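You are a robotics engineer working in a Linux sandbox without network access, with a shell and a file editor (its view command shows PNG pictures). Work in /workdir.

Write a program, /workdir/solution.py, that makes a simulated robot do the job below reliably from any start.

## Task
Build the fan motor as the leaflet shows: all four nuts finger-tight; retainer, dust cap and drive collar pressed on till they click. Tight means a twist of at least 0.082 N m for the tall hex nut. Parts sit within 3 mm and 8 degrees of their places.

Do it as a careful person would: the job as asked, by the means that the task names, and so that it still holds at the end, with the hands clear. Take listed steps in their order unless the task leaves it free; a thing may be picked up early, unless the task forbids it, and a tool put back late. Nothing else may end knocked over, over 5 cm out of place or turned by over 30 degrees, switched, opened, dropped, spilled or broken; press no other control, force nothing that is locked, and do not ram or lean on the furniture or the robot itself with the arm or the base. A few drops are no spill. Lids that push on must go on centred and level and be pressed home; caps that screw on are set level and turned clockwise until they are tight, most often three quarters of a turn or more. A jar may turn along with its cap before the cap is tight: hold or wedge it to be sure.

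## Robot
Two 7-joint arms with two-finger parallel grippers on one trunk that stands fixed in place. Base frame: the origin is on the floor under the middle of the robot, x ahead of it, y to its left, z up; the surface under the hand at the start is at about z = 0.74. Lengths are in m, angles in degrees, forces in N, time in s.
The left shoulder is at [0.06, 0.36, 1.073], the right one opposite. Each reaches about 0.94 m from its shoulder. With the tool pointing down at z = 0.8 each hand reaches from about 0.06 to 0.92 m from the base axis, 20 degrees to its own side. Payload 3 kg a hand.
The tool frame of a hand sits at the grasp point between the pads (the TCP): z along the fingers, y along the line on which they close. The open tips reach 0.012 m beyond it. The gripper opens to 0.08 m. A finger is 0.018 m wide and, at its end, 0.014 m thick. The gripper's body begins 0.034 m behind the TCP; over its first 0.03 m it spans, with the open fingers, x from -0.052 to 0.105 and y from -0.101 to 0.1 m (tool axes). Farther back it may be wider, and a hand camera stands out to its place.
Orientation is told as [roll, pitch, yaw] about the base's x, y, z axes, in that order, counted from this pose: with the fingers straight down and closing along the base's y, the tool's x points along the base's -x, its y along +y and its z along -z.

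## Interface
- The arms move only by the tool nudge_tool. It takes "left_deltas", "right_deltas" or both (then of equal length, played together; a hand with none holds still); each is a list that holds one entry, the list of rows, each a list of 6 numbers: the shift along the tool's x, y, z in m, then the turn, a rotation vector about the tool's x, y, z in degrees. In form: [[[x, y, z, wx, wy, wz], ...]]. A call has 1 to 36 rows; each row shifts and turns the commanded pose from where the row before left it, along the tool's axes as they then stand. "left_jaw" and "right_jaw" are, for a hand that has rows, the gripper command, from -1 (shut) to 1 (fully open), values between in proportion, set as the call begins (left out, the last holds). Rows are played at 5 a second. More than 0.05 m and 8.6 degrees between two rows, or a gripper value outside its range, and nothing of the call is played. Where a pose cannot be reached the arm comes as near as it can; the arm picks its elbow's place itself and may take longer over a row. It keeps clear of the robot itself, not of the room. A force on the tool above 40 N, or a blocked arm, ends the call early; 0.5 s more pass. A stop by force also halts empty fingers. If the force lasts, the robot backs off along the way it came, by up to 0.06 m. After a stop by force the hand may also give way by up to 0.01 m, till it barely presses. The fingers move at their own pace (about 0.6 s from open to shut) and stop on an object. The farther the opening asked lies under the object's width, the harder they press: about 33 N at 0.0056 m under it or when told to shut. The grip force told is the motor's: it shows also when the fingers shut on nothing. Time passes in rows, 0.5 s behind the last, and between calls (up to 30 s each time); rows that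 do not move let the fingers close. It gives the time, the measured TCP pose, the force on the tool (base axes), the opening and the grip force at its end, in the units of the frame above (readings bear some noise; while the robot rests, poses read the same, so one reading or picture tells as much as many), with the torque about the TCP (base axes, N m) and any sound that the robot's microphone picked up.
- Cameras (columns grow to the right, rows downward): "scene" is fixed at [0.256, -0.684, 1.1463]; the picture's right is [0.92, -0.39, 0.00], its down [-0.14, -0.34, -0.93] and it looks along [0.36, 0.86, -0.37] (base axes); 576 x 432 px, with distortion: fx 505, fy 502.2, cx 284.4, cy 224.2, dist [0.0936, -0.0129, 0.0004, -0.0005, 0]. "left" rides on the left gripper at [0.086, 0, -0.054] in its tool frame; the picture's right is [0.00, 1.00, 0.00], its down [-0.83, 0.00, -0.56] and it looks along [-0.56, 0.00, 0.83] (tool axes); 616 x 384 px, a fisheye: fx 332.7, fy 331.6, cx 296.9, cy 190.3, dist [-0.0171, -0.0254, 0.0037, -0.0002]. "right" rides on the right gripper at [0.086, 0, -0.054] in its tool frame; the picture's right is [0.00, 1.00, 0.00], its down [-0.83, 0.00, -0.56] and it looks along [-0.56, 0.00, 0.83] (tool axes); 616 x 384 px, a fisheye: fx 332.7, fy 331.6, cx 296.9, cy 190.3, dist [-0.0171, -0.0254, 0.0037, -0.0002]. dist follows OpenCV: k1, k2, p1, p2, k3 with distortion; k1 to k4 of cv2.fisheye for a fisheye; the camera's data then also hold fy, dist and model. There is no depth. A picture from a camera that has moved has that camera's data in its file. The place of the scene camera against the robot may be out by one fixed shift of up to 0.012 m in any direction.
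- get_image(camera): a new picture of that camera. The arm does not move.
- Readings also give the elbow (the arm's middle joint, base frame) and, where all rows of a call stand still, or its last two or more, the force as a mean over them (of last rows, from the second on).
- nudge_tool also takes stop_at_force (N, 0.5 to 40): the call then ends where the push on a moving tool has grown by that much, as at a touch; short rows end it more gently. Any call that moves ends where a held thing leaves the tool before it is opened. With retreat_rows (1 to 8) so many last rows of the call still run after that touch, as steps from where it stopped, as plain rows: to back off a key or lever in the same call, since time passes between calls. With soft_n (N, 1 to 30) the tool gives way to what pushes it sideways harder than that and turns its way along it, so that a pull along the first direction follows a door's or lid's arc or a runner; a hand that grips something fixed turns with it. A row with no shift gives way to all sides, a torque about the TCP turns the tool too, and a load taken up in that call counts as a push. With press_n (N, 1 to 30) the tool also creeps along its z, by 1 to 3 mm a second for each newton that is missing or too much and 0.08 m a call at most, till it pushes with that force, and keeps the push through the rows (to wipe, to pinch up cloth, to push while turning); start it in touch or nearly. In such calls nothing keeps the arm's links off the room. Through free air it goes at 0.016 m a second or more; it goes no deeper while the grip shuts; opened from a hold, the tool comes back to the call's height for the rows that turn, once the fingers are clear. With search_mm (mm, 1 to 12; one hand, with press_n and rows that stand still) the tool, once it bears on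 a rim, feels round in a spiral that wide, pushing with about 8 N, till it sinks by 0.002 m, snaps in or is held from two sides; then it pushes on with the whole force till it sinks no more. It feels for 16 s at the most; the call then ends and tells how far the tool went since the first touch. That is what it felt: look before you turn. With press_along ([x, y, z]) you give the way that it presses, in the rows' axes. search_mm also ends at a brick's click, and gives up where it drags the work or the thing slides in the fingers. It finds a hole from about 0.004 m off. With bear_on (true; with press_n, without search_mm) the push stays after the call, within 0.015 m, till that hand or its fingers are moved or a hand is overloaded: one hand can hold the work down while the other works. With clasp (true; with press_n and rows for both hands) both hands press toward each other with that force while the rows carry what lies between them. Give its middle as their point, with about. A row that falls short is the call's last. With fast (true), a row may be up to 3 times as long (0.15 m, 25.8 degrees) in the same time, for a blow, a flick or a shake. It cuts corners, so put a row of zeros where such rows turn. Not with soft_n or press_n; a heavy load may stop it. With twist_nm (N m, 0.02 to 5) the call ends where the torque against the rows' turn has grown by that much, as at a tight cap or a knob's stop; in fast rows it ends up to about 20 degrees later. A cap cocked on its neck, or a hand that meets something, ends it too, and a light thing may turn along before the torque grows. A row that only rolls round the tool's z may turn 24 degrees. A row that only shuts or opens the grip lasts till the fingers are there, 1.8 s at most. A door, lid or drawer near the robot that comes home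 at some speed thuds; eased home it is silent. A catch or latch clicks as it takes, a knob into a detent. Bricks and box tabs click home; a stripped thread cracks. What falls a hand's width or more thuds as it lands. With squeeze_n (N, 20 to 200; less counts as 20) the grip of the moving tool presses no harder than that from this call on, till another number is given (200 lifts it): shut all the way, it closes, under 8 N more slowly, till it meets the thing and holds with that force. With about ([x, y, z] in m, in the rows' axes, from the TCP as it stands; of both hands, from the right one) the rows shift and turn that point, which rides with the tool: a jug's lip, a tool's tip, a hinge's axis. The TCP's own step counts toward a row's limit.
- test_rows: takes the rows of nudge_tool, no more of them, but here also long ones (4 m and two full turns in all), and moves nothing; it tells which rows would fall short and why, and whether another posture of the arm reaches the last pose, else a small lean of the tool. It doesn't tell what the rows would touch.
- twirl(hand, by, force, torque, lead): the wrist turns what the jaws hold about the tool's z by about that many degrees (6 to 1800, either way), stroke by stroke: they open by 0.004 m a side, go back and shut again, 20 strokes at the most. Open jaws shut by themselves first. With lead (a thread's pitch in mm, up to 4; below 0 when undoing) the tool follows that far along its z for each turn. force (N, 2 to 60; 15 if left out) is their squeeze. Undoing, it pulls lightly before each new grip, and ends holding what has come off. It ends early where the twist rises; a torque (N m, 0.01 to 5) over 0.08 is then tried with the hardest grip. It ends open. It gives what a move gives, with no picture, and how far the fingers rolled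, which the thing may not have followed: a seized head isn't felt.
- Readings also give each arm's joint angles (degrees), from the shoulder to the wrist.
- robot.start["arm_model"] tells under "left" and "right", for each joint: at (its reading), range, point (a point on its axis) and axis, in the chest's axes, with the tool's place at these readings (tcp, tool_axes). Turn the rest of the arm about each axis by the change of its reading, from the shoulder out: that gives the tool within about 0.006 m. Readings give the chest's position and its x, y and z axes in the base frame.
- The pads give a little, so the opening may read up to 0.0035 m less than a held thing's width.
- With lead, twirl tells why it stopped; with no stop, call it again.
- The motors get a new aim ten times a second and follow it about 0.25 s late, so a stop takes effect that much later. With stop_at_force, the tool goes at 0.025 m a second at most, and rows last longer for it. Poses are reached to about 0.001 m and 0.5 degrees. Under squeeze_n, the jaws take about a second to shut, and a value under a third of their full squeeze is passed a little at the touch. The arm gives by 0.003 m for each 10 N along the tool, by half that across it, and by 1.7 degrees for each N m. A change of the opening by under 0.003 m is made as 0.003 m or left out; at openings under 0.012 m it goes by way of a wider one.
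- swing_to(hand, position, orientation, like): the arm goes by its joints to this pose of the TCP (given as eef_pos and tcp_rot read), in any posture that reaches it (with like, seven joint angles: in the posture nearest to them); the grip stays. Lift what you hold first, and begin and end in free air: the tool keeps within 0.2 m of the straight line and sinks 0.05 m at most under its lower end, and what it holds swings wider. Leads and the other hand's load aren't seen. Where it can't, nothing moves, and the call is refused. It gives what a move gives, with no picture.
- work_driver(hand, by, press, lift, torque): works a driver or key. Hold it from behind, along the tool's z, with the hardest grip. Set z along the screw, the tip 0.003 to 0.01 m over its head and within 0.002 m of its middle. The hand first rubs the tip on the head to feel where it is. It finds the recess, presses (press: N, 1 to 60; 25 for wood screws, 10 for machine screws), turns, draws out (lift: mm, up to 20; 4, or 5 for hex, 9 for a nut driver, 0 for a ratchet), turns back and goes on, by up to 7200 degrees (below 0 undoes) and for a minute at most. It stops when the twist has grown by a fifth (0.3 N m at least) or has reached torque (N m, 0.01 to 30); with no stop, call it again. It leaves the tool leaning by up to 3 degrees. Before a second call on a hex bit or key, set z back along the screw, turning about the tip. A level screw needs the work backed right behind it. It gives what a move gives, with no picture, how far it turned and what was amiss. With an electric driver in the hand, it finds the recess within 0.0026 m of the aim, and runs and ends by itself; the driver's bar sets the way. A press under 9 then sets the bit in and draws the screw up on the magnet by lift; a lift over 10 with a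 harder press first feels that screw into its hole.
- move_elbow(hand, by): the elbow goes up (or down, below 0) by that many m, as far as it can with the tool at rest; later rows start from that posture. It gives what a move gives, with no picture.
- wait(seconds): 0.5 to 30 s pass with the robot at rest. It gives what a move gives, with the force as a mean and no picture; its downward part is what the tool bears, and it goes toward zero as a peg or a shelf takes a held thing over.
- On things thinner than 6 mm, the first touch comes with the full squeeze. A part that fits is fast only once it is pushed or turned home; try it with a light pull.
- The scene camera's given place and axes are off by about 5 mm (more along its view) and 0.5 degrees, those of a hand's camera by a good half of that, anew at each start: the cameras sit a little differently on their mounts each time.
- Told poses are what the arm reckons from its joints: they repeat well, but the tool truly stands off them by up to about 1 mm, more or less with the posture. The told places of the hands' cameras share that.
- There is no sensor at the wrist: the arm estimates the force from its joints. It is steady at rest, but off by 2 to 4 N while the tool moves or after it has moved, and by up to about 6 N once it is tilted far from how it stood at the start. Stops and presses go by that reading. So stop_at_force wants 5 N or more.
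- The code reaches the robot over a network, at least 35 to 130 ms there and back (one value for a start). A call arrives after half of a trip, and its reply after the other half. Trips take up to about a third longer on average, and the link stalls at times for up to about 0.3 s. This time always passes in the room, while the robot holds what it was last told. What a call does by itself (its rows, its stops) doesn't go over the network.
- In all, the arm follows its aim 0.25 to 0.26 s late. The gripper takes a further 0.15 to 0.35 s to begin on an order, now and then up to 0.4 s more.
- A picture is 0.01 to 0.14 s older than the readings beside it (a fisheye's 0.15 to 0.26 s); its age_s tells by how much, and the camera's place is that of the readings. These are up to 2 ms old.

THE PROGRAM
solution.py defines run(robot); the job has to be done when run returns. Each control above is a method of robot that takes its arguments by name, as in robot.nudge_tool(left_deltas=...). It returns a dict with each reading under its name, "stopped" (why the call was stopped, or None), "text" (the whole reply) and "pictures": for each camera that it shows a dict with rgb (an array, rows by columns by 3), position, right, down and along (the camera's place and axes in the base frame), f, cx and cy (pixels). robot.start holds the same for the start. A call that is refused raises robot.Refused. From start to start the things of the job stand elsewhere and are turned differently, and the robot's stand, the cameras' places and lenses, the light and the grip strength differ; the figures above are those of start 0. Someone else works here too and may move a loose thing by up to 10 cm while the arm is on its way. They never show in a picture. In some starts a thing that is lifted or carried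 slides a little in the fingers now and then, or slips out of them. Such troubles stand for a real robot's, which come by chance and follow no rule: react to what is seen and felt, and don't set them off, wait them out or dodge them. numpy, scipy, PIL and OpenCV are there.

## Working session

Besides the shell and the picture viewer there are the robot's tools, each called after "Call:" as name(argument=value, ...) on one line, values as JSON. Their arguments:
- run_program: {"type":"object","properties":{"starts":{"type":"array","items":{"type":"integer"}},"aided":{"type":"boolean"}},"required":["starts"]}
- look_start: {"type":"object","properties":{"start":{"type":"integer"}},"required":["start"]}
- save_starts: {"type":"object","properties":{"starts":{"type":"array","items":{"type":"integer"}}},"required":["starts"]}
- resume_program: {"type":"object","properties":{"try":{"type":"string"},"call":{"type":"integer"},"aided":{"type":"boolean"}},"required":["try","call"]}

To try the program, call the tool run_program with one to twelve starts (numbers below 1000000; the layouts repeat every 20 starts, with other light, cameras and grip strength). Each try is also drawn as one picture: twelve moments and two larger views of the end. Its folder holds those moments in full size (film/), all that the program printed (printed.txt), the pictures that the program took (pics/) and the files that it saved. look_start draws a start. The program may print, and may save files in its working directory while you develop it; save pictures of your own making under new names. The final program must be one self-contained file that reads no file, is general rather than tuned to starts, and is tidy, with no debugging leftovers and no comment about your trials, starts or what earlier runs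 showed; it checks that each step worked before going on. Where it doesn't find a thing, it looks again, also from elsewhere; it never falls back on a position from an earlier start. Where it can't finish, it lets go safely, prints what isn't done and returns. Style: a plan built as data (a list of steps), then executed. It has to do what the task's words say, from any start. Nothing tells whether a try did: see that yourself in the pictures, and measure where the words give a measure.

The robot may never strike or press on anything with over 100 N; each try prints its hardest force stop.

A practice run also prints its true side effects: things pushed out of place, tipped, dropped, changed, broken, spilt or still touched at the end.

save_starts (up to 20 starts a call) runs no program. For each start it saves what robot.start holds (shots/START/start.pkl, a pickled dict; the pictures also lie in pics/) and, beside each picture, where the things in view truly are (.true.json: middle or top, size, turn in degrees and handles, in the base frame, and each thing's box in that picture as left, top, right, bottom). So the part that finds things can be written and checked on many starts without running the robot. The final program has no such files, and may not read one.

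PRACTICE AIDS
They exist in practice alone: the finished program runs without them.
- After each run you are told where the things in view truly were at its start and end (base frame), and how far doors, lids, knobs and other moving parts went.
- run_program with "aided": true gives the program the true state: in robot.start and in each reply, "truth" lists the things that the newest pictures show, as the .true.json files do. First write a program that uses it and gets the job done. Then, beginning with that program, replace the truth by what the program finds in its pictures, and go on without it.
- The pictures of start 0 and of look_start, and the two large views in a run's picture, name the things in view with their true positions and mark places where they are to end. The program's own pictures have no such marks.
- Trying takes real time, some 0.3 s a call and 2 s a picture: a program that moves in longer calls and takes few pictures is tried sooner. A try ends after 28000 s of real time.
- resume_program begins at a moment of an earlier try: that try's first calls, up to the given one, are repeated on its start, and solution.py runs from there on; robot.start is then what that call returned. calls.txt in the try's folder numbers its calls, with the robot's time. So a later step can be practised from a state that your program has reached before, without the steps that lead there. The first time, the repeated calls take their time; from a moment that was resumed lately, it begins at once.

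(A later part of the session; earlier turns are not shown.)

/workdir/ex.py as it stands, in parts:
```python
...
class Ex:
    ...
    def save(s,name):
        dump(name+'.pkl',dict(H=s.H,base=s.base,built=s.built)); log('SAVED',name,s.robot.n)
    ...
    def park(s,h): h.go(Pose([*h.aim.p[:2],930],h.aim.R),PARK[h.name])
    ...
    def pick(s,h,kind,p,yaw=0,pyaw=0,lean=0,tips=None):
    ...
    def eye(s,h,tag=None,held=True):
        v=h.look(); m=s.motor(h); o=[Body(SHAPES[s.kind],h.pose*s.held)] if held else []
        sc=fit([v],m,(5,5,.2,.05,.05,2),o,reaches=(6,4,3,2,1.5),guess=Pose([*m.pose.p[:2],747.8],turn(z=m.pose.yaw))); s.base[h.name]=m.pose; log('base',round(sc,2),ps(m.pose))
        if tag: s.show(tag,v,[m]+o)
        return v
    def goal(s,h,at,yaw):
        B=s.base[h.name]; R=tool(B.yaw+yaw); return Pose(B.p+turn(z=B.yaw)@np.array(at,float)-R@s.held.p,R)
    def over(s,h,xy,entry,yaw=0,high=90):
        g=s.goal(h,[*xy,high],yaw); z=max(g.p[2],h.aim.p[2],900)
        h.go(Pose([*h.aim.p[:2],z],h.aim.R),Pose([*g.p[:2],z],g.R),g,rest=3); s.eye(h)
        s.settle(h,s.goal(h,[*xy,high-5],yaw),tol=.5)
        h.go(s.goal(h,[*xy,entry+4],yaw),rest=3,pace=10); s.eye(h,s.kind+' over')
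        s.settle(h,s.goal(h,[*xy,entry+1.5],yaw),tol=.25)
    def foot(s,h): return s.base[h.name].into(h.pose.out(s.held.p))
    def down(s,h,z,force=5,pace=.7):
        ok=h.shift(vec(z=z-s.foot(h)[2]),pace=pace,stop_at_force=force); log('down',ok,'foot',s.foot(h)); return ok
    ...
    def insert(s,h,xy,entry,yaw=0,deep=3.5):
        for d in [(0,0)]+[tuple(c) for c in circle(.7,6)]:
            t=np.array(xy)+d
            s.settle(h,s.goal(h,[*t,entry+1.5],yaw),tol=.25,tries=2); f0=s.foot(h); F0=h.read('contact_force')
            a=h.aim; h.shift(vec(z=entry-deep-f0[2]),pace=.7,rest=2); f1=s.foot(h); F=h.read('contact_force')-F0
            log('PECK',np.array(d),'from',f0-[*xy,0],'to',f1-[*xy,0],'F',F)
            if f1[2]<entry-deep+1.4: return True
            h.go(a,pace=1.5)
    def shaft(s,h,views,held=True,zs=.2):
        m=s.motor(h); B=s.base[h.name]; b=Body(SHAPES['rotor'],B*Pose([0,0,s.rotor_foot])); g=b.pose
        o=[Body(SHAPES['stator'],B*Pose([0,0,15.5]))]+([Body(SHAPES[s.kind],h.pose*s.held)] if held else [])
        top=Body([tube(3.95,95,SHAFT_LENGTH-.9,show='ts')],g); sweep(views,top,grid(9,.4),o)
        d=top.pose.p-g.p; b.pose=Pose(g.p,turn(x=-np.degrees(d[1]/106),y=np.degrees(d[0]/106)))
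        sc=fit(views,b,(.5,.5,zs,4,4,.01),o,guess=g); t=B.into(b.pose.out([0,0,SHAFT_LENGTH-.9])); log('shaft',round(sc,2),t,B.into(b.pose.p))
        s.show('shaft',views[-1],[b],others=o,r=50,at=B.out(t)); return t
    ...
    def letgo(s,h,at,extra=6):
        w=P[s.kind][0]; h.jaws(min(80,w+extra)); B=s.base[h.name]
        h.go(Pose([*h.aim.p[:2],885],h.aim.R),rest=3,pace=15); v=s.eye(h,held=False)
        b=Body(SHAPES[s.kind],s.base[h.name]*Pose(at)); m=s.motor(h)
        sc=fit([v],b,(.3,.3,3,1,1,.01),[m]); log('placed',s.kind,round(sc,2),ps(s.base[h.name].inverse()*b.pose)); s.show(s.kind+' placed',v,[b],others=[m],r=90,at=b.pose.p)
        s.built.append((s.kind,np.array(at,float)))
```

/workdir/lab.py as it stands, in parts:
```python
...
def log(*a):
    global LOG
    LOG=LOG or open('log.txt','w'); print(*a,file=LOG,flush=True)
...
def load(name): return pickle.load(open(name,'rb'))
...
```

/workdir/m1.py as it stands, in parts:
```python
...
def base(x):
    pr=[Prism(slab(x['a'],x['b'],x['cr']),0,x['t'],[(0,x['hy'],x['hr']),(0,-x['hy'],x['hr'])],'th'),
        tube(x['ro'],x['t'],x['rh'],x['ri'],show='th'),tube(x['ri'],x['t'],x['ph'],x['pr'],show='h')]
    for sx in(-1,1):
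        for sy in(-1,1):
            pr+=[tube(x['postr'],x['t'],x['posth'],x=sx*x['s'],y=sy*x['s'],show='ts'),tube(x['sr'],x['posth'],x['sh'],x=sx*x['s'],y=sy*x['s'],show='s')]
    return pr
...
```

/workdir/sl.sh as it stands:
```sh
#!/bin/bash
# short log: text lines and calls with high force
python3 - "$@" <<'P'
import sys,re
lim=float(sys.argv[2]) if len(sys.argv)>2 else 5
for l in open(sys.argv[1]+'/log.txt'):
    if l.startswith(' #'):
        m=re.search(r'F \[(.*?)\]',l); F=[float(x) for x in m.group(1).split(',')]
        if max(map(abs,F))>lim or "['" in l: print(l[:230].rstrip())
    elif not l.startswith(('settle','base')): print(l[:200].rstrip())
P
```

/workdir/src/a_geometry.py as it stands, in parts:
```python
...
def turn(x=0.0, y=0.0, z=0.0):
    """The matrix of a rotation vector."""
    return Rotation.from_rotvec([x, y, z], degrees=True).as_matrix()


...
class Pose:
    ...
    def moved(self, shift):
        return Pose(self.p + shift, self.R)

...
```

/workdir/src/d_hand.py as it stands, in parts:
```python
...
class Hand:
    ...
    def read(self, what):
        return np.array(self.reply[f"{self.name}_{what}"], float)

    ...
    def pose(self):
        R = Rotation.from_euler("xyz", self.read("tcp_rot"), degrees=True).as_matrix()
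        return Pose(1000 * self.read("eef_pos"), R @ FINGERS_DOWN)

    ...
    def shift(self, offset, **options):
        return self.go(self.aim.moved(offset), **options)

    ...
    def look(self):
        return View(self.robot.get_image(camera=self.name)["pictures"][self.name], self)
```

```bash
cd /workdir && grep -v '^settle\|^base' runs/020_start0/log.txt | cut -c1-135 | sed 's/{.*}//' | head -76
```

```text
 #1 r  [615.4, 77.5, 832.8] [-0.2, 0.2, 80.1] F [-0.7, -0.9, -0.1] Mz -0.03 o 11.2 33.5  
 #2 r  [615.4, 77.5, 832.6] [-0.3, 0.2, 80.1] F [-0.8, -1.9, 3.4] Mz -0.05 o 11.2 33.0  
 #3 r  [615.4, 77.5, 832.6] [-0.3, 0.2, 80.1] F [-2.8, -3.7, 8.9] Mz -0.04 o 11.2 33.5  
 #4 r  [615.5, 77.5, 832.6] [-0.3, 0.1, 80.1] F [-4.3, -5.1, 12.6] Mz -0.07 o 11.2 32.7  
 #5 r  [615.5, 77.5, 832.4] [-0.4, -0.1, 80.1] F [-5.0, -4.6, 17.1] Mz -0.05 o 11.2 33.5  
 #6 r  [615.6, 77.6, 832.2] [-0.3, -0.1, 74.0] F [-4.5, -6.4, 17.2] Mz -0.03 o 11.2 32.3  
 #7 r  [615.6, 77.6, 832.1] [-0.2, -0.3, 68.1] F [-5.2, -3.7, 16.0] Mz -0.04 o 11.2 33.4  
NUT 0.1 0.88 [-23.04 -23.22  65.4 ] yaw vs hand 1.3 base [639.46 100.67 748.15] -0.96
 #9 r  [615.6, 77.7, 832.1] [-0.3, -0.3, 61.9] F [-5.2, -4.0, 16.6] Mz 0.03 o 11.2 32.8  
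 #10 r  [615.7, 77.7, 832.1] [-0.2, -0.2, 55.9] F [-2.2, -1.6, 16.4] Mz -0.01 o 11.2 33.0  
NUT 0.3 0.93 [-22.99 -23.43  65.71] yaw vs hand -0.1 base [639.31 100.7  748.2 ] -0.93
 #12 r  [615.7, 77.7, 832.1] [-0.2, -0.1, 49.9] F [-2.2, -0.5, 15.0] Mz -0.08 o 11.2 32.9  
 #13 r  [615.8, 77.7, 832.1] [0.0, 0.0, 44.0] F [-3.9, -2.6, 15.0] Mz 0.05 o 11.2 33.3  
NUT 0.5 0.89 [-23.09 -23.42  65.68] yaw vs hand 0.8 base [639.68 100.85 748.04] -1.08
 #15 r  [615.8, 77.7, 832.1] [-0.1, -0.2, 38.2] F [-2.0, -2.4, 15.1] Mz 0.07 o 11.2 33.2  
 #16 r  [615.8, 77.7, 832.0] [-0.1, -0.1, 32.2] F [-3.6, -3.8, 15.8] Mz 0.13 o 11.2 33.2  
NUT 0.7 0.89 [-23.11 -23.44  65.68] yaw vs hand -0.1 base [639.51 100.71 748.09] -1.1
 #18 r  [615.9, 77.8, 832.0] [-0.1, 0.0, 25.9] F [-2.7, -3.0, 15.2] Mz 0.08 o 11.2 32.8  
 #19 r  [615.9, 77.8, 832.0] [-0.1, 0.0, 20.0] F [-3.6, -2.4, 16.1] Mz 0.11 o 11.2 32.4  
NUT 0.9 0.83 [-23.1  -23.58  65.72] yaw vs hand 1.2 base [639.57 100.74 748.13] -1.29
 #21 r  [615.9, 77.8, 832.0] [-0.1, 0.0, 20.1] F [-3.5, -2.5, 16.2] Mz 0.1 o 11.2 33.1  
 #22 r  [616.2, 78.0, 831.8] [-0.1, 0.0, 20.1] F [0.5, -3.1, 1.9] Mz 0.07 o 21.0 0.0  
 #23 r  [616.2, 78.0, 831.8] [-0.1, 0.0, 20.1] F [0.5, -3.2, 1.8] Mz 0.08 o 21.0 0.0  
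 #24 r  [616.2, 77.9, 831.9] [0.4, -0.3, 80.1] F [1.6, -2.2, 1.2] Mz 0.03 o 21.0 0.1  
NUT open 0.87 [-22.84 -23.3   65.11] yaw vs hand -0.4 base [639.42 100.61 748.69] -0.99
 #26 r  [616.2, 77.9, 831.9] [0.5, -0.3, 80.1] F [1.5, -2.6, 1.2] Mz 0.04 o 11.2 32.8  
 #27 r  [616.2, 77.9, 831.9] [0.5, -0.3, 80.1] F [0.4, -3.5, 5.1] Mz 0.02 o 11.2 32.8  
 #28 r  [616.2, 77.9, 831.9] [0.4, -0.4, 80.1] F [0.1, -3.0, 9.8] Mz 0.02 o 11.2 32.9  
 #29 r  [616.2, 77.9, 831.9] [0.4, -0.5, 80.1] F [-1.3, -4.4, 13.5] Mz 0.03 o 11.2 33.2  
 #30 r  [616.2, 77.9, 831.9] [0.3, -0.5, 80.1] F [-1.6, -6.3, 18.7] Mz 0.03 o 11.2 32.8  
 #31 r  [616.2, 78.0, 831.9] [0.3, -0.3, 74.5] F [-2.8, -5.7, 18.6] Mz -0.06 o 11.2 33.0  
 #32 r  [616.2, 78.0, 831.8] [0.1, -0.3, 68.1] F [-1.8, -6.8, 17.7] Mz -0.04 o 11.2 33.3  
NUT 1.1 0.86 [-23.02 -23.3   65.28] yaw vs hand -0.7 base [639.73 100.85 748.3 ] -0.88
 #34 r  [616.3, 78.0, 831.8] [0.1, -0.2, 62.3] F [-3.2, -6.1, 19.1] Mz -0.1 o 11.2 33.1  
 #35 r  [616.3, 78.0, 831.8] [0.3, -0.3, 56.2] F [-4.1, -3.8, 17.8] Mz 0.02 o 11.2 33.3  
NUT 1.3 0.91 [-23.08 -23.44  65.45] yaw vs hand 0.6 base [639.75 100.88 748.32] -0.83
 #37 r  [616.4, 78.1, 831.8] [0.3, -0.2, 50.5] F [-2.1, -5.3, 17.3] Mz 0.07 o 11.2 32.8  
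 #38 r  [616.4, 78.1, 831.8] [0.2, -0.2, 44.5] F [-2.7, -6.3, 16.8] Mz 0.04 o 11.2 33.6  
NUT 1.5 0.87 [-23.07 -23.4   65.69] yaw vs hand 1.5 base [639.91 101.09 747.99] -0.83
 #40 r  [616.4, 78.1, 831.8] [0.2, -0.2, 38.3] F [-1.4, -6.6, 17.2] Mz 0.02 o 11.2 32.9  
 #41 r  [616.4, 78.1, 831.7] [0.2, -0.2, 32.5] F [-1.2, -6.8, 16.8] Mz 0.08 o 11.2 32.5  
NUT 1.7 0.81 [-23.11 -23.39  65.64] yaw vs hand 0.9 base [639.77 101.08 748.03] -0.86
 #43 r  [616.5, 78.1, 831.7] [0.2, -0.2, 26.4] F [-0.6, -5.4, 14.8] Mz 0.02 o 11.2 33.2  
 #44 r  [616.5, 78.1, 831.7] [0.3, -0.2, 20.6] F [-2.3, -3.9, 16.3] Mz 0.04 o 11.2 33.0  
NUT 1.9 0.78 [-23.19 -23.39  65.64] yaw vs hand 0.3 base [639.84 101.05 748.03] -0.74
 #46 r  [616.5, 78.1, 831.7] [0.3, -0.3, 20.5] F [-2.3, -3.9, 16.3] Mz 0.02 o 11.2 33.2  
 #47 r  [616.5, 78.1, 831.7] [0.4, -0.2, 20.5] F [0.5, -0.4, 0.4] Mz 0.01 o 21.3 0.0  
 #48 r  [616.5, 78.1, 831.7] [0.4, -0.2, 20.5] F [0.4, -0.4, 0.4] Mz 0.01 o 21.3 0.2  
 #49 r  [615.5, 77.9, 830.6] [0.1, -0.1, 80.4] F [0.9, -2.7, 1.1] Mz 0.01 o 21.3 0.1  
NUT open 0.89 [-22.93 -23.36  65.37] yaw vs hand -0.2 base [639.74 101.1  748.27] -0.79
 #51 r  [616.0, 77.8, 830.6] [0.1, -0.1, 80.4] F [0.7, -4.1, 0.7] Mz 0.02 o 11.5 33.1  
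 #52 r  [616.0, 77.8, 830.6] [0.1, -0.1, 80.4] F [-0.6, -5.3, 5.1] Mz 0.01 o 11.5 33.2  
 #53 r  [616.0, 77.8, 830.6] [0.0, -0.2, 80.4] F [-2.1, -6.7, 8.6] Mz -0.01 o 11.5 32.5  
 #54 r  [615.9, 77.6, 830.8] [-0.1, -0.3, 80.4] F [-2.2, -5.6, 12.8] Mz 0.01 o 11.5 33.2  
 #55 r  [615.8, 77.6, 830.8] [-0.2, -0.5, 80.4] F [0.4, -4.2, 15.1] Mz 0.04 o 11.5 32.6  
 #56 r  [615.8, 77.6, 830.6] [0.1, -0.4, 74.6] F [0.7, -2.0, 15.6] Mz 0.01 o 11.5 32.9  
 #57 r  [615.8, 77.6, 830.4] [0.0, -0.6, 68.5] F [1.5, 0.3, 15.5] Mz -0.07 o 11.5 32.9  
NUT 2.1 0.87 [-23.03 -23.37  65.34] yaw vs hand -0.3 base [639.57 100.87 748.41] -0.87
 #59 r  [615.8, 77.7, 830.3] [0.0, -0.4, 62.5] F [1.2, -2.0, 15.5] Mz 0.09 o 11.5 33.4  
 #60 r  [615.9, 77.7, 830.0] [0.2, -0.2, 56.6] F [0.3, -1.2, 15.9] Mz 0.1 o 11.5 32.9  
NUT 2.3 0.84 [-23.03 -23.38  65.43] yaw vs hand 2.5 base [639.62 100.8  748.27] -0.94
 #62 r  [615.8, 77.8, 829.7] [0.1, -0.3, 50.8] F [0.9, -3.1, 15.6] Mz 0.17 o 11.5 32.5  
 #63 r  [616.1, 77.8, 829.1] [0.2, -0.3, 44.7] F [0.6, -2.6, 13.5] Mz 0.21 o 12.3 33.0  
NUT 2.5 0.88 [-23.03 -23.4   65.53] yaw vs hand 10.4 base [640.   100.95 748.01] -1.07
 #65 r  [616.0, 77.8, 828.6] [0.3, -0.5, 38.8] F [2.2, -2.7, 12.7] Mz 0.1 o 12.6 33.5  
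 #66 r  [616.0, 78.0, 827.9] [0.1, -0.2, 32.9] F [-0.3, 0.2, 13.3] Mz 0.12 o 12.9 33.6  
NUT 2.7 0.88 [-23.14 -23.47  65.48] yaw vs hand 19.6 base [639.8  101.   748.08] -1.08
 #68 r  [615.9, 78.0, 827.4] [0.2, -0.3, 26.4] F [-0.3, -0.7, 9.6] Mz 0.14 o 12.9 33.0  
 #69 r  [615.9, 77.9, 827.2] [0.1, -0.3, 20.6] F [0.8, -1.5, 9.6] Mz 0.06 o 12.9 33.2  
NUT 2.9 0.78 [-23.23 -23.58  65.56] yaw vs hand -15.3 base [639.98 100.88 748.05] -1.47
 #71 r  [615.9, 77.9, 827.2] [0.1, -0.3, 20.6] F [0.9, -1.3, 9.2] Mz 0.04 o 12.9 33.2  
 #72 r  [615.8, 77.9, 827.3] [0.1, -0.3, 20.6] F [0.9, -2.2, 1.0] Mz 0.01 o 21.0 0.2  
 #73 r  [615.8, 77.9, 827.2] [0.1, -0.3, 20.6] F [1.0, -2.2, 1.0] Mz 0.0 o 21.0 0.0  
 #74 r  [616.1, 77.2, 829.8] [0.2, -0.1, 80.1] F [0.3, -2.0, 1.0] Mz 0.14 o 21.0 0.1  
NUT open 0.94 [-23.06 -23.36  65.35] yaw vs hand -24.6 base [639.67 100.82 748.2 ] -0.83
 #76 r  [615.9, 77.3, 830.0] [0.1, -0.1, 80.1] F [-0.7, -1.7, 1.6] Mz 0.13 o 12.9 33.4  
```

View /workdir/runs/020_start0/o.png

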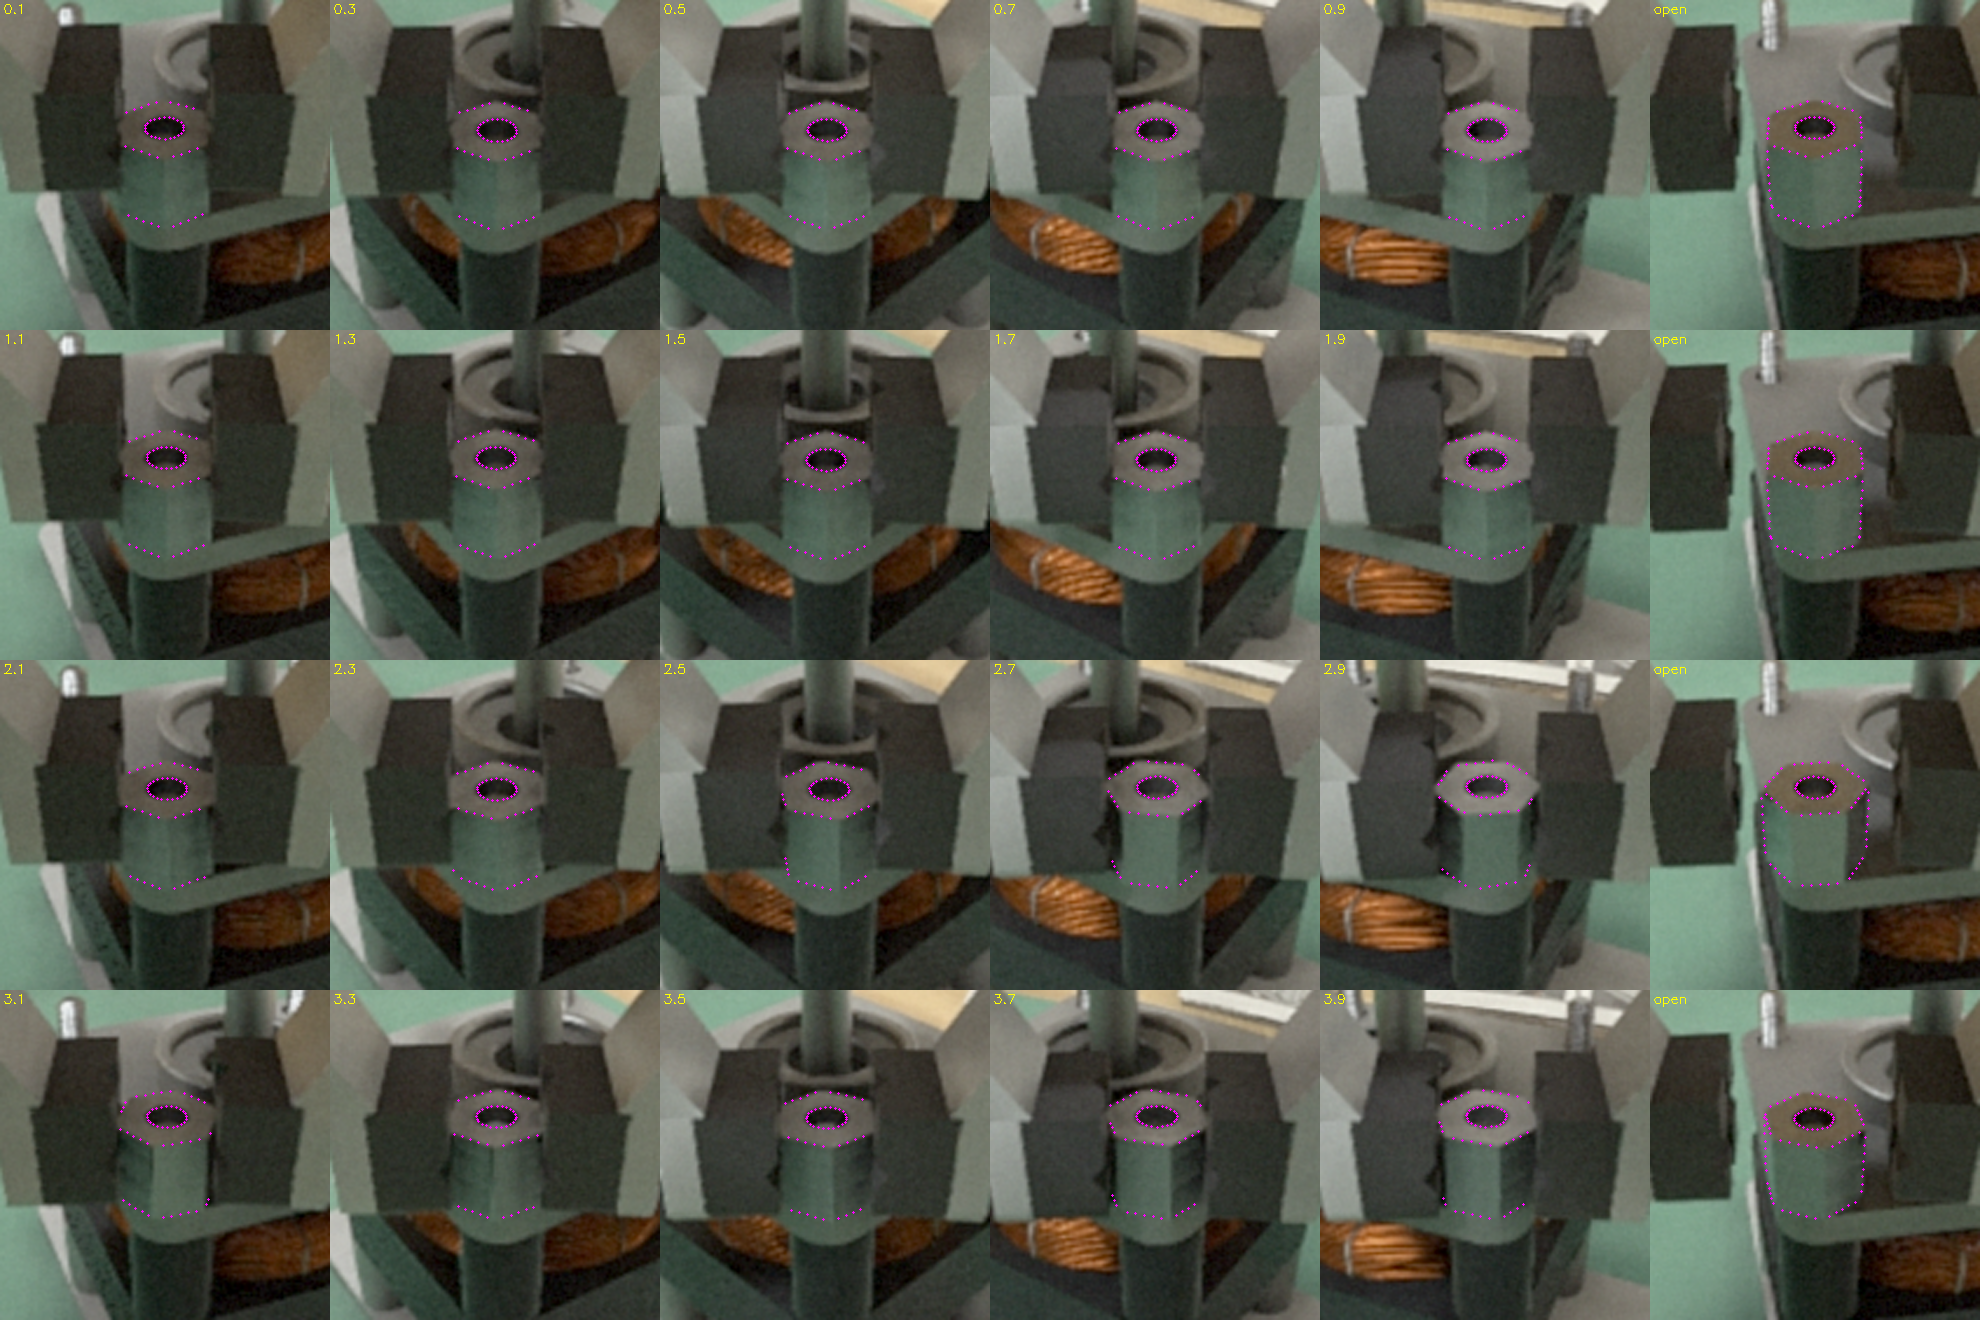

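```bash
cd /workdir && grep -v '^settle\|^base' runs/020_start0/log.txt | cut -c1-135 | sed 's/{.*}//' | tail -22 | cut -c1-120; cat >> ex.py <<'E'
    def press(s,h,most=34):
        F0=h.read('contact_force'); z0=h.aim.p[2]
        for k in range(12):
            F=h.read('contact_force')-F0
            if F[2]>most: break
            h.go(h.aim.moved(vec(F[0]*.2,F[1]*.2,-2)),pace=.8,rest=2); log('press',s.foot(h),h.read('contact_force')-F0,h.reply.get('heard'))
            if h.reply.get('heard'): break
        h.go(Pose(h.pose.p,h.aim.R),pace=2,rest=2); log('eased',s.foot(h),h.read('contact_force'))
E
cat > solution.py <<'E'
import sys
sys.path.insert(0,'/workdir')
from ex import *
def run(robot):
    e=Ex(robot,'/workdir/runs/017_start0/s10a.pkl'); L,R=e.H['left'],e.H['right']
    for n in e.base: e.base[n]=Pose([639.7,100.9,748.1],turn(z=-.9))
    R.shift(vec(z=70))
    def thread(h):
        e.over(h,(0,0),110+14,high=135); v=h.look(); t=e.shaft(h,[v]); ok=e.insert(h,t[:2],t[2],deep=4.5); log('inserted',ok); assert ok
    e.pick(R,'bush',(652,-132,748)); thread(R); R.go(e.goal(R,(0,0,100),0),pace=2); e.down(R,73,pace=2); e.eye(R,'b'); e.insert(R,(0,0),69.3,deep=3); e.down(R,63); e.letgo(R,(0,0,65.6)); e.save('s12')
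    e.park(R)
    e.pick(L,'felt ring',(570,469,748)); e.over(L,(0,0),115,high=135); e.down(L,83,pace=3); e.eye(L,'f'); e.insert(L,(0,0),79.5); e.down(L,71.3); e.letgo(L,(0,0,69.4)); e.save('s13')
    e.pick(L,'cap',(456,102,748)); thread(L); L.go(e.goal(L,(0,0,95),0),pace=2); e.down(L,68,pace=1); e.save('s14a'); e.press(L); e.letgo(L,(0,0,72)); e.save('s14')
    e.park(L)
    e.pick(R,'collar',(763,-156,748)); thread(R); R.go(e.goal(R,(0,0,100),0),pace=2); e.down(R,78,pace=1); e.save('s15a'); e.press(R); e.letgo(R,(0,0,82)); e.save('s15')
E
```

```text
 #79 r  [615.9, 77.3, 829.9] [0.0, -0.3, 80.1] F [-3.0, -3.6, 13.8] Mz 0.11 o 12.9 33.0  
 #80 r  [616.0, 77.3, 829.9] [0.0, -0.4, 80.1] F [-4.5, -4.9, 17.6] Mz 0.12 o 12.9 32.8  
 #81 r  [615.9, 77.7, 828.9] [0.0, -0.3, 74.4] F [-0.3, -0.3, 13.4] Mz 0.08 o 12.6 32.9  
 #82 r  [615.8, 77.4, 828.3] [0.0, -0.3, 68.2] F [-1.4, 0.6, 13.5] Mz 0.07 o 12.3 32.7  
NUT 3.1 0.88 [-23.09 -23.26  65.25] yaw vs hand -12.6 base [639.6  100.78 748.44] -0.85
 #84 r  [616.2, 77.7, 827.6] [0.1, -0.6, 62.6] F [-1.2, -0.5, 12.1] Mz 0.0 o 11.9 32.6  
 #85 r  [616.1, 77.7, 827.1] [0.0, -0.2, 56.3] F [-1.9, -1.9, 14.6] Mz 0.05 o 11.5 33.2  
NUT 3.3 0.77 [-22.98 -23.39  65.37] yaw vs hand -1.1 base [639.98 101.11 748.25] -1.0
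 #87 r  [616.0, 77.7, 826.7] [0.2, -0.2, 50.7] F [0.9, -1.2, 9.8] Mz 0.17 o 11.5 32.9  
 #88 r  [615.9, 77.7, 826.5] [0.3, -0.1, 44.6] F [-0.8, 0.8, 10.1] Mz 0.18 o 11.9 32.8  
NUT 3.5 0.84 [-23.12 -23.42  65.51] yaw vs hand 5.1 base [639.99 101.06 748.08] -1.06
 #90 r  [615.9, 77.9, 826.1] [0.2, -0.4, 38.4] F [0.2, -0.2, 10.8] Mz 0.18 o 12.3 33.6  
 #91 r  [615.8, 77.9, 825.8] [0.1, -0.2, 32.5] F [-0.2, 0.9, 7.6] Mz 0.02 o 12.6 33.3  
NUT 3.7 0.9 [-23.08 -23.46  65.48] yaw vs hand 15.2 base [640.07 101.16 747.98] -1.24
 #93 r  [615.8, 77.9, 825.8] [0.3, -0.2, 26.5] F [0.1, 1.3, 8.3] Mz -0.09 o 12.3 33.5  
 #94 r  [615.7, 78.0, 825.8] [0.3, 0.1, 20.4] F [1.5, 0.8, 8.1] Mz 0.01 o 12.3 33.0  
NUT 3.9 0.88 [-23.15 -23.44  65.67] yaw vs hand 12.7 base [640.14 101.19 747.74] -1.25
 #96 r  [615.7, 78.0, 825.8] [0.3, 0.1, 20.4] F [1.7, 0.9, 8.3] Mz 0.01 o 12.3 33.2  
 #97 r  [615.5, 78.0, 826.0] [0.3, 0.1, 20.5] F [1.8, -0.7, 1.5] Mz 0.0 o 21.3 0.0  
 #98 r  [615.4, 78.0, 826.0] [0.3, 0.1, 20.5] F [1.8, -0.6, 1.5] Mz -0.02 o 21.3 0.1  
 #99 r  [615.8, 77.0, 829.7] [0.5, 0.1, 80.2] F [0.5, -2.4, 0.6] Mz -0.07 o 21.3 0.0  
NUT open 0.88 [-23.28 -23.34  65.43] yaw vs hand -348.9 base [639.95 100.99 748.16] -1.06
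```

Call:
resume_program(try="runs/020_start0", call=644)

```text
start 0: the program ran to its end; ended at 1316 s after 164 calls; force stops 0; side effects: none; picture: runs/021_start0/film.png
truly, at the start (base frame, m): bronze bush middle [0.531, 0.106, 0.755], turned -109.0 degrees; felt ring middle [0.57, 0.469, 0.752], turned 71.0 degrees; bronze bush middle [0.652, -0.132, 0.755], turned -32.0 degrees; felt ring middle [0.536, 0.0, 0.752], turned -35.0 degrees; wound stator middle [0.479, 0.18, 0.765], turned 153.0 degrees; motor rotor middle [0.742, 0.182, 0.801], turned 45.0 degrees; thrust washer middle [0.497, 0.4, 0.757], turned -90.0 degrees; shaft spacer middle [0.642, 0.199, 0.755], turned -176.0 degrees; front end bell middle [0.627, -0.05, 0.762], turned -90.0 degrees; stud sleeve middle [0.673, 0.007, 0.757], turned -103.0 degrees; stud sleeve middle [0.428, 0.006, 0.757], turned -77.0 degrees; stud sleeve middle [0.567, -0.216, 0.757], turned 98.0 degrees; stud sleeve middle [0.702, 0.105, 0.757], turned -39.0 degrees; bush retainer middle [0.585, 0.312, 0.753], turned 135.0 degrees; tall hex nut middle [0.599, -0.249, 0.754], turned -146.0 degrees; tall hex nut middle [0.533, -0.19, 0.754], turned 160.0 degrees
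truly, at the end (base frame, m): wound stator middle [0.64, 0.101, 0.781], turned 179.0 degrees; motor rotor middle [0.64, 0.101, 0.806], turned 45.0 degrees; front end bell middle [0.64, 0.101, 0.815], turned -90.0 degrees; stud sleeve middle [0.617, 0.078, 0.799], turned -77.0 degrees; stud sleeve middle [0.663, 0.078, 0.799], turned 99.0 degrees; stud sleeve middle [0.703, 0.106, 0.757], turned -39.0 degrees; tall hex nut middle [0.616, 0.078, 0.82], turned -119.0 degrees; tall hex nut middle [0.534, -0.189, 0.754], turned 160.0 degrees; tall hex nut middle [0.441, -0.167, 0.754], turned 87.0 degrees; tall hex nut middle [0.732, 0.049, 0.754], turned 9.0 degrees; dust cap middle [0.64, 0.101, 0.825], turned -107.0 degrees; drive collar middle [0.64, 0.101, 0.836], turned 151.0 degrees; rear end bell middle [0.64, 0.101, 0.786], turned -91.0 degrees; green work board middle [0.603, 0.101, 0.753], turned -90.0 degrees; leaflet middle [0.92, -0.012, 0.873], turned -87.0 degrees; purple plug middle [0.693, 0.591, 0.746], turned 90.0 degrees
```

```bash
cd /workdir && ./sl.sh runs/021_start0 50 | cut -c1-170
```

```text
pick bush 0.65 [ 652.71 -131.42  747.95] r[-0.01 -0.    0.  ] in hand [ 0.03 -0.15 19.65]
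held 0.82 [ 0.03  0.   19.65] -> [-0.13 -0.27 19.7 ] [ 0.04 -0.36  0.  ]
shaft 0.65 [ -0.56  -0.17 111.1 ] [ 0.05 -0.57  5.  ]
PECK [0 0] from [ -0.29  -0.16 112.62] to [ -0.08   0.04 106.42] F [ 1.9 -0.5 -1.1]
inserted True
down True foot [ 0.19 -0.36 72.83]
PECK [0 0] from [ 0.13  0.24 70.53] to [ 0.27  0.14 69.23] F [-1.6 -2.   7.2]
PECK [0.7 0. ] from [ 0.93  0.35 70.33] to [ 1.    0.35 69.93] F [-2.8 -1.7  6.7]
PECK [0.35 0.61] from [ 0.16  1.04 69.83] to [ 0.26  1.04 69.83] F [-2.  -2.3  6.7]
PECK [-0.35  0.61] from [-0.14  0.7  69.83] to [ 0.2   0.91 69.73] F [-0.6 -0.2  6.3]
PECK [-0.7  0. ] from [-1.23  0.29 70.03] to [-0.73  0.63 69.83] F [-1.  -1.8  7.8]
PECK [-0.35 -0.61] from [-0.32 -1.   69.63] to [-0.32 -0.5  66.63] F [-0.5 -0.6  0.6]
down False foot [-0.22 -0.5  65.73]
placed bush 0.68 [ 0.07 -0.34 66.47] r[ 0.37  0.45 -0.  ]
SAVED s12 60
pick felt ring 0.77 [570.39 469.48 748.24] r[-0.    0.01  0.  ] in hand [-0.29  0.31 15.26]
held 0.79 [-0.29  0.   15.26] -> [-0.22  0.16 15.4 ] [-0.1   0.67  0.  ]
down True foot [-0.59 -0.38 82.92]
PECK [0 0] from [ 0.07  0.08 81.55] to [-0.12  0.18 75.85] F [-0.3  0.1  0. ]
down True foot [-0.31  0.28 70.35]
placed felt ring 0.81 [ 0.21 -0.02 69.4 ] r[0.56 0.08 0.  ]
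SAVED s13 90
pick cap 0.77 [456.75 102.29 747.75] r[ 0.   -0.01 -0.  ] in hand [-0.05 -0.23 16.15]
held 0.71 [-0.05  0.   16.15] -> [ 0.1  -0.13 16.23] [-0.18  0.02  0.  ]
shaft 0.67 [ -0.28   0.11 111.09] [0.02 0.3  4.99]
PECK [0 0] from [  0.3    0.59 112.39] to [  0.4    0.5  107.09] F [ 1.3  0.5 -0.2]
inserted True
down False foot [ 0.35  0.1  73.79]
SAVED s14a 116
press [ 0.58 -0.19 73.69] [-0.8  0.2  3.6] None
press [ 0.51 -0.22 73.59] [0.  0.2 6.8] None
press [ 0.61 -0.42 73.49] [-1.5  0.9 10.8] None
press [ 0.67 -0.45 73.39] [-1.4  0.5 13.8] None
 #121 l  [639.8, 100.8, 836.4] [0.1, -0.3, -0.2] F [-6.1, 1.4, 18.0] Mz -0.02 o 28.0 33.0  ['heard: snap']
press [ 0.14 -0.2  72.29] [-3.6  2.1 17.2] snap
eased [ 0.11 -0.17 72.39] [ 0.5 -1.9  2.2]
placed cap 0.78 [ 0.33 -0.24 71.47] r[0.07 0.52 0.  ]
SAVED s14 125
pick collar 0.86 [ 763.57 -155.47  748.16] r[ 0.01 -0.   -0.  ] in hand [ 0.03  0.13 14.84]
held 0.86 [ 0.03  0.   14.84] -> [-0.17 -0.21 14.74] [ 0.15 -0.32  0.  ]
shaft 0.62 [ -0.56  -0.18 111.1 ] [-0.02 -0.    5.  ]
PECK [0 0] from [  0.52   0.39 112.46] to [  0.53   0.28 105.96] F [-0.5  0.6  0.2]
inserted True
down False foot [ 0.6   0.08 85.16]
SAVED s15a 153
press [ 0.53 -0.4  85.06] [-0.7  0.4  2.1] None
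press [ 0.85  0.41 85.06] [-0.7  0.9  4.7] None
press [ 0.68  0.5  84.96] [-0.5  0.7  7.8] None
press [ 0.67  0.83 84.86] [-1.2 -0.5 10.2] None
press [ 0.77  0.83 84.76] [-2.4 -1.8 13.6] None
press [ 0.93  0.86 84.66] [-2.1 -0.9 16.1] None
 #160 r  [640.2, 101.9, 845.9] [0.2, -0.9, -0.5] F [0.4, -4.6, 21.7] Mz -0.05 o 19.2 32.8  ['heard: snap']
press [ 0.75  0.73 83.66] [-1.5 -3.1 19. ] snap
eased [ 0.43  0.38 83.76] [ 1.4 -1.5  3.8]
placed collar 0.91 [-0.62  0.06 83.33] r[0.2 0.1 0. ]
SAVED s15 164
```

View /workdir/runs/021_start0/o.png

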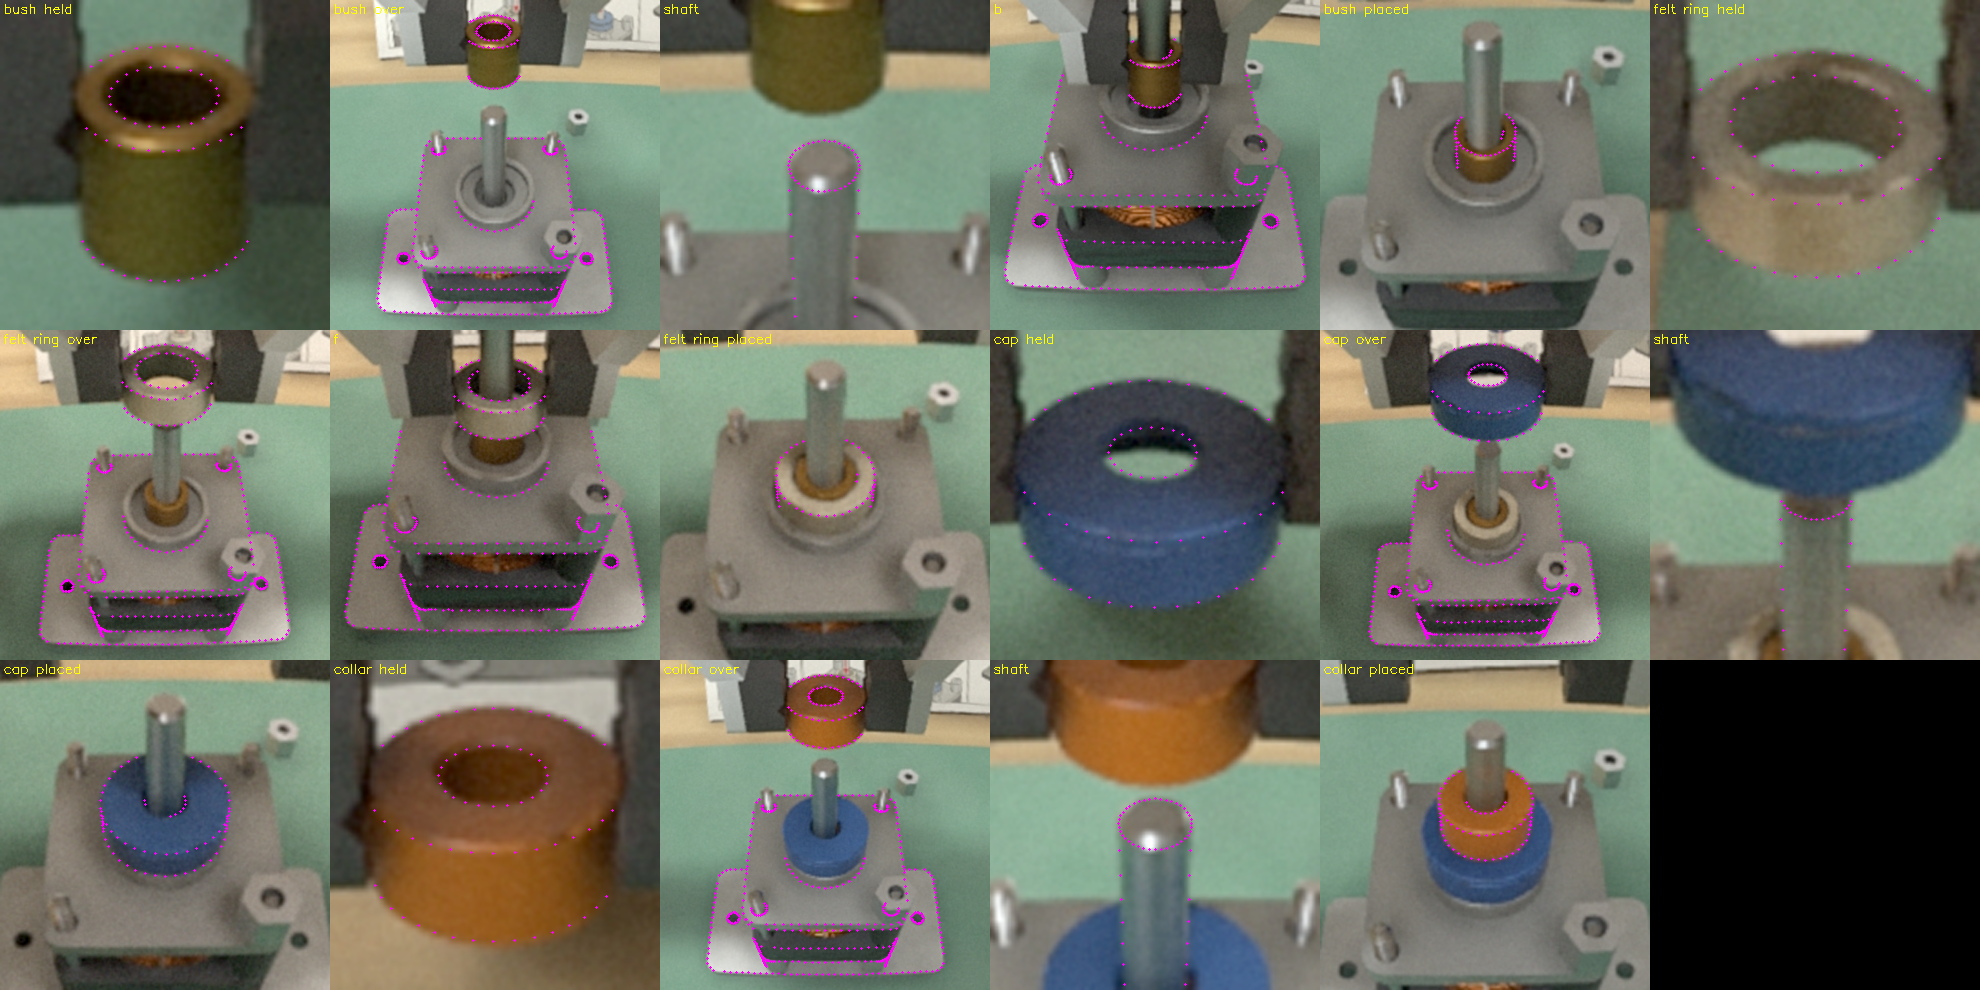

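```bash
cd /workdir && grep -c heard runs/020_start0/log.txt; ls shots/2 shots/2/pics; python - <<'E'
import json,glob,numpy as np
for s in range(20):
    seen={}
    for f in sorted(glob.glob(f'shots/{s}/pics/*.true.json')):
        d=json.load(open(f)); d=d if isinstance(d,list) else d.get('things',d)
        for t in d:
            k=(t['name'],tuple(np.round(t.get('middle',t.get('top')),3))); seen[k]=t
    if s==2: print(list(seen.values())[1])
    print(s,len(seen),' '.join('%s(%d,%d,%d)%s'%(k[0].split()[-1],*(1000*np.array(k[1])),'*' if any('tilt' in a or 'tip' in a or 'lean' in a for a in t) else '') for k,t in seen.items()))
E
```

```text
0
shots/2:
pics
start.pkl

shots/2/pics:
000_left.json
000_left.png
000_left.true.json
000_right.json
000_right.png
000_right.true.json
000_scene.json
000_scene.png
000_scene.true.jsonTraceback (most recent call last):
  File "<stdin>", line 7, in <module>
    return _wrapfunc(a, 'round', decimals=decimals, out=out)
    return _wrapit(obj, method, *args, **kwds)
    result = getattr(arr, method)(*args, **kwds)
TypeError: unsupported operand type(s) for *: 'NoneType' and 'float'
```

```bash
cd /workdir && head -c 900 shots/2/pics/000_scene.true.json; echo; python - <<'E'
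import cv2,numpy as np
ims=[cv2.imread(f'shots/{s}/pics/000_scene.png')[60:400] for s in (2,3,11,12,14,18)]
ims=[cv2.resize(i,None,fx=1.6,fy=1.6,interpolation=cv2.INTER_CUBIC) for i in ims]
cv2.imwrite('v/t.png',np.vstack([np.hstack(ims[k:k+2]) for k in (0,2,4)]))
E
```

```text
{"time_s": 0.0, "things": [{"name": "bronze bush", "centre": [0.789, -0.034, 0.755], "size": [0.014, 0.014, 0.014], "yaw": -96.0, "tilt": 0, "foot_top_z": [0.748, 0.762], "box": [301, 227, 308, 236]}, {"name": "felt ring", "centre": [0.514, 0.035, 0.752], "size": [0.023, 0.023, 0.009], "yaw": -98.0, "tilt": 0, "foot_top_z": [0.748, 0.757], "box": [153, 243, 166, 252]}, {"name": "bronze bush", "centre": [0.597, -0.133, 0.755], "size": [0.014, 0.014, 0.014], "yaw": 33.0, "tilt": 0, "foot_top_z": [0.748, 0.762], "box": [234, 266, 242, 276]}, {"name": "felt ring", "centre": [0.568, -0.447, 0.749], "size": [0.023, 0.023, 0.009], "yaw": -73.0, "tilt": 28, "foot_top_z": [0.739, 0.76], "box": [317, 376, 339, 399]}, {"name": "wound stator", "centre": [0.8, -0.211, 0.765], "size": [0.058, 0.058, 0.034], "yaw": 140.0, "tilt": 0, "foot_top_z": [0.748, 0.782], "box": [346, 243, 381, 272]}, {"name": "
```

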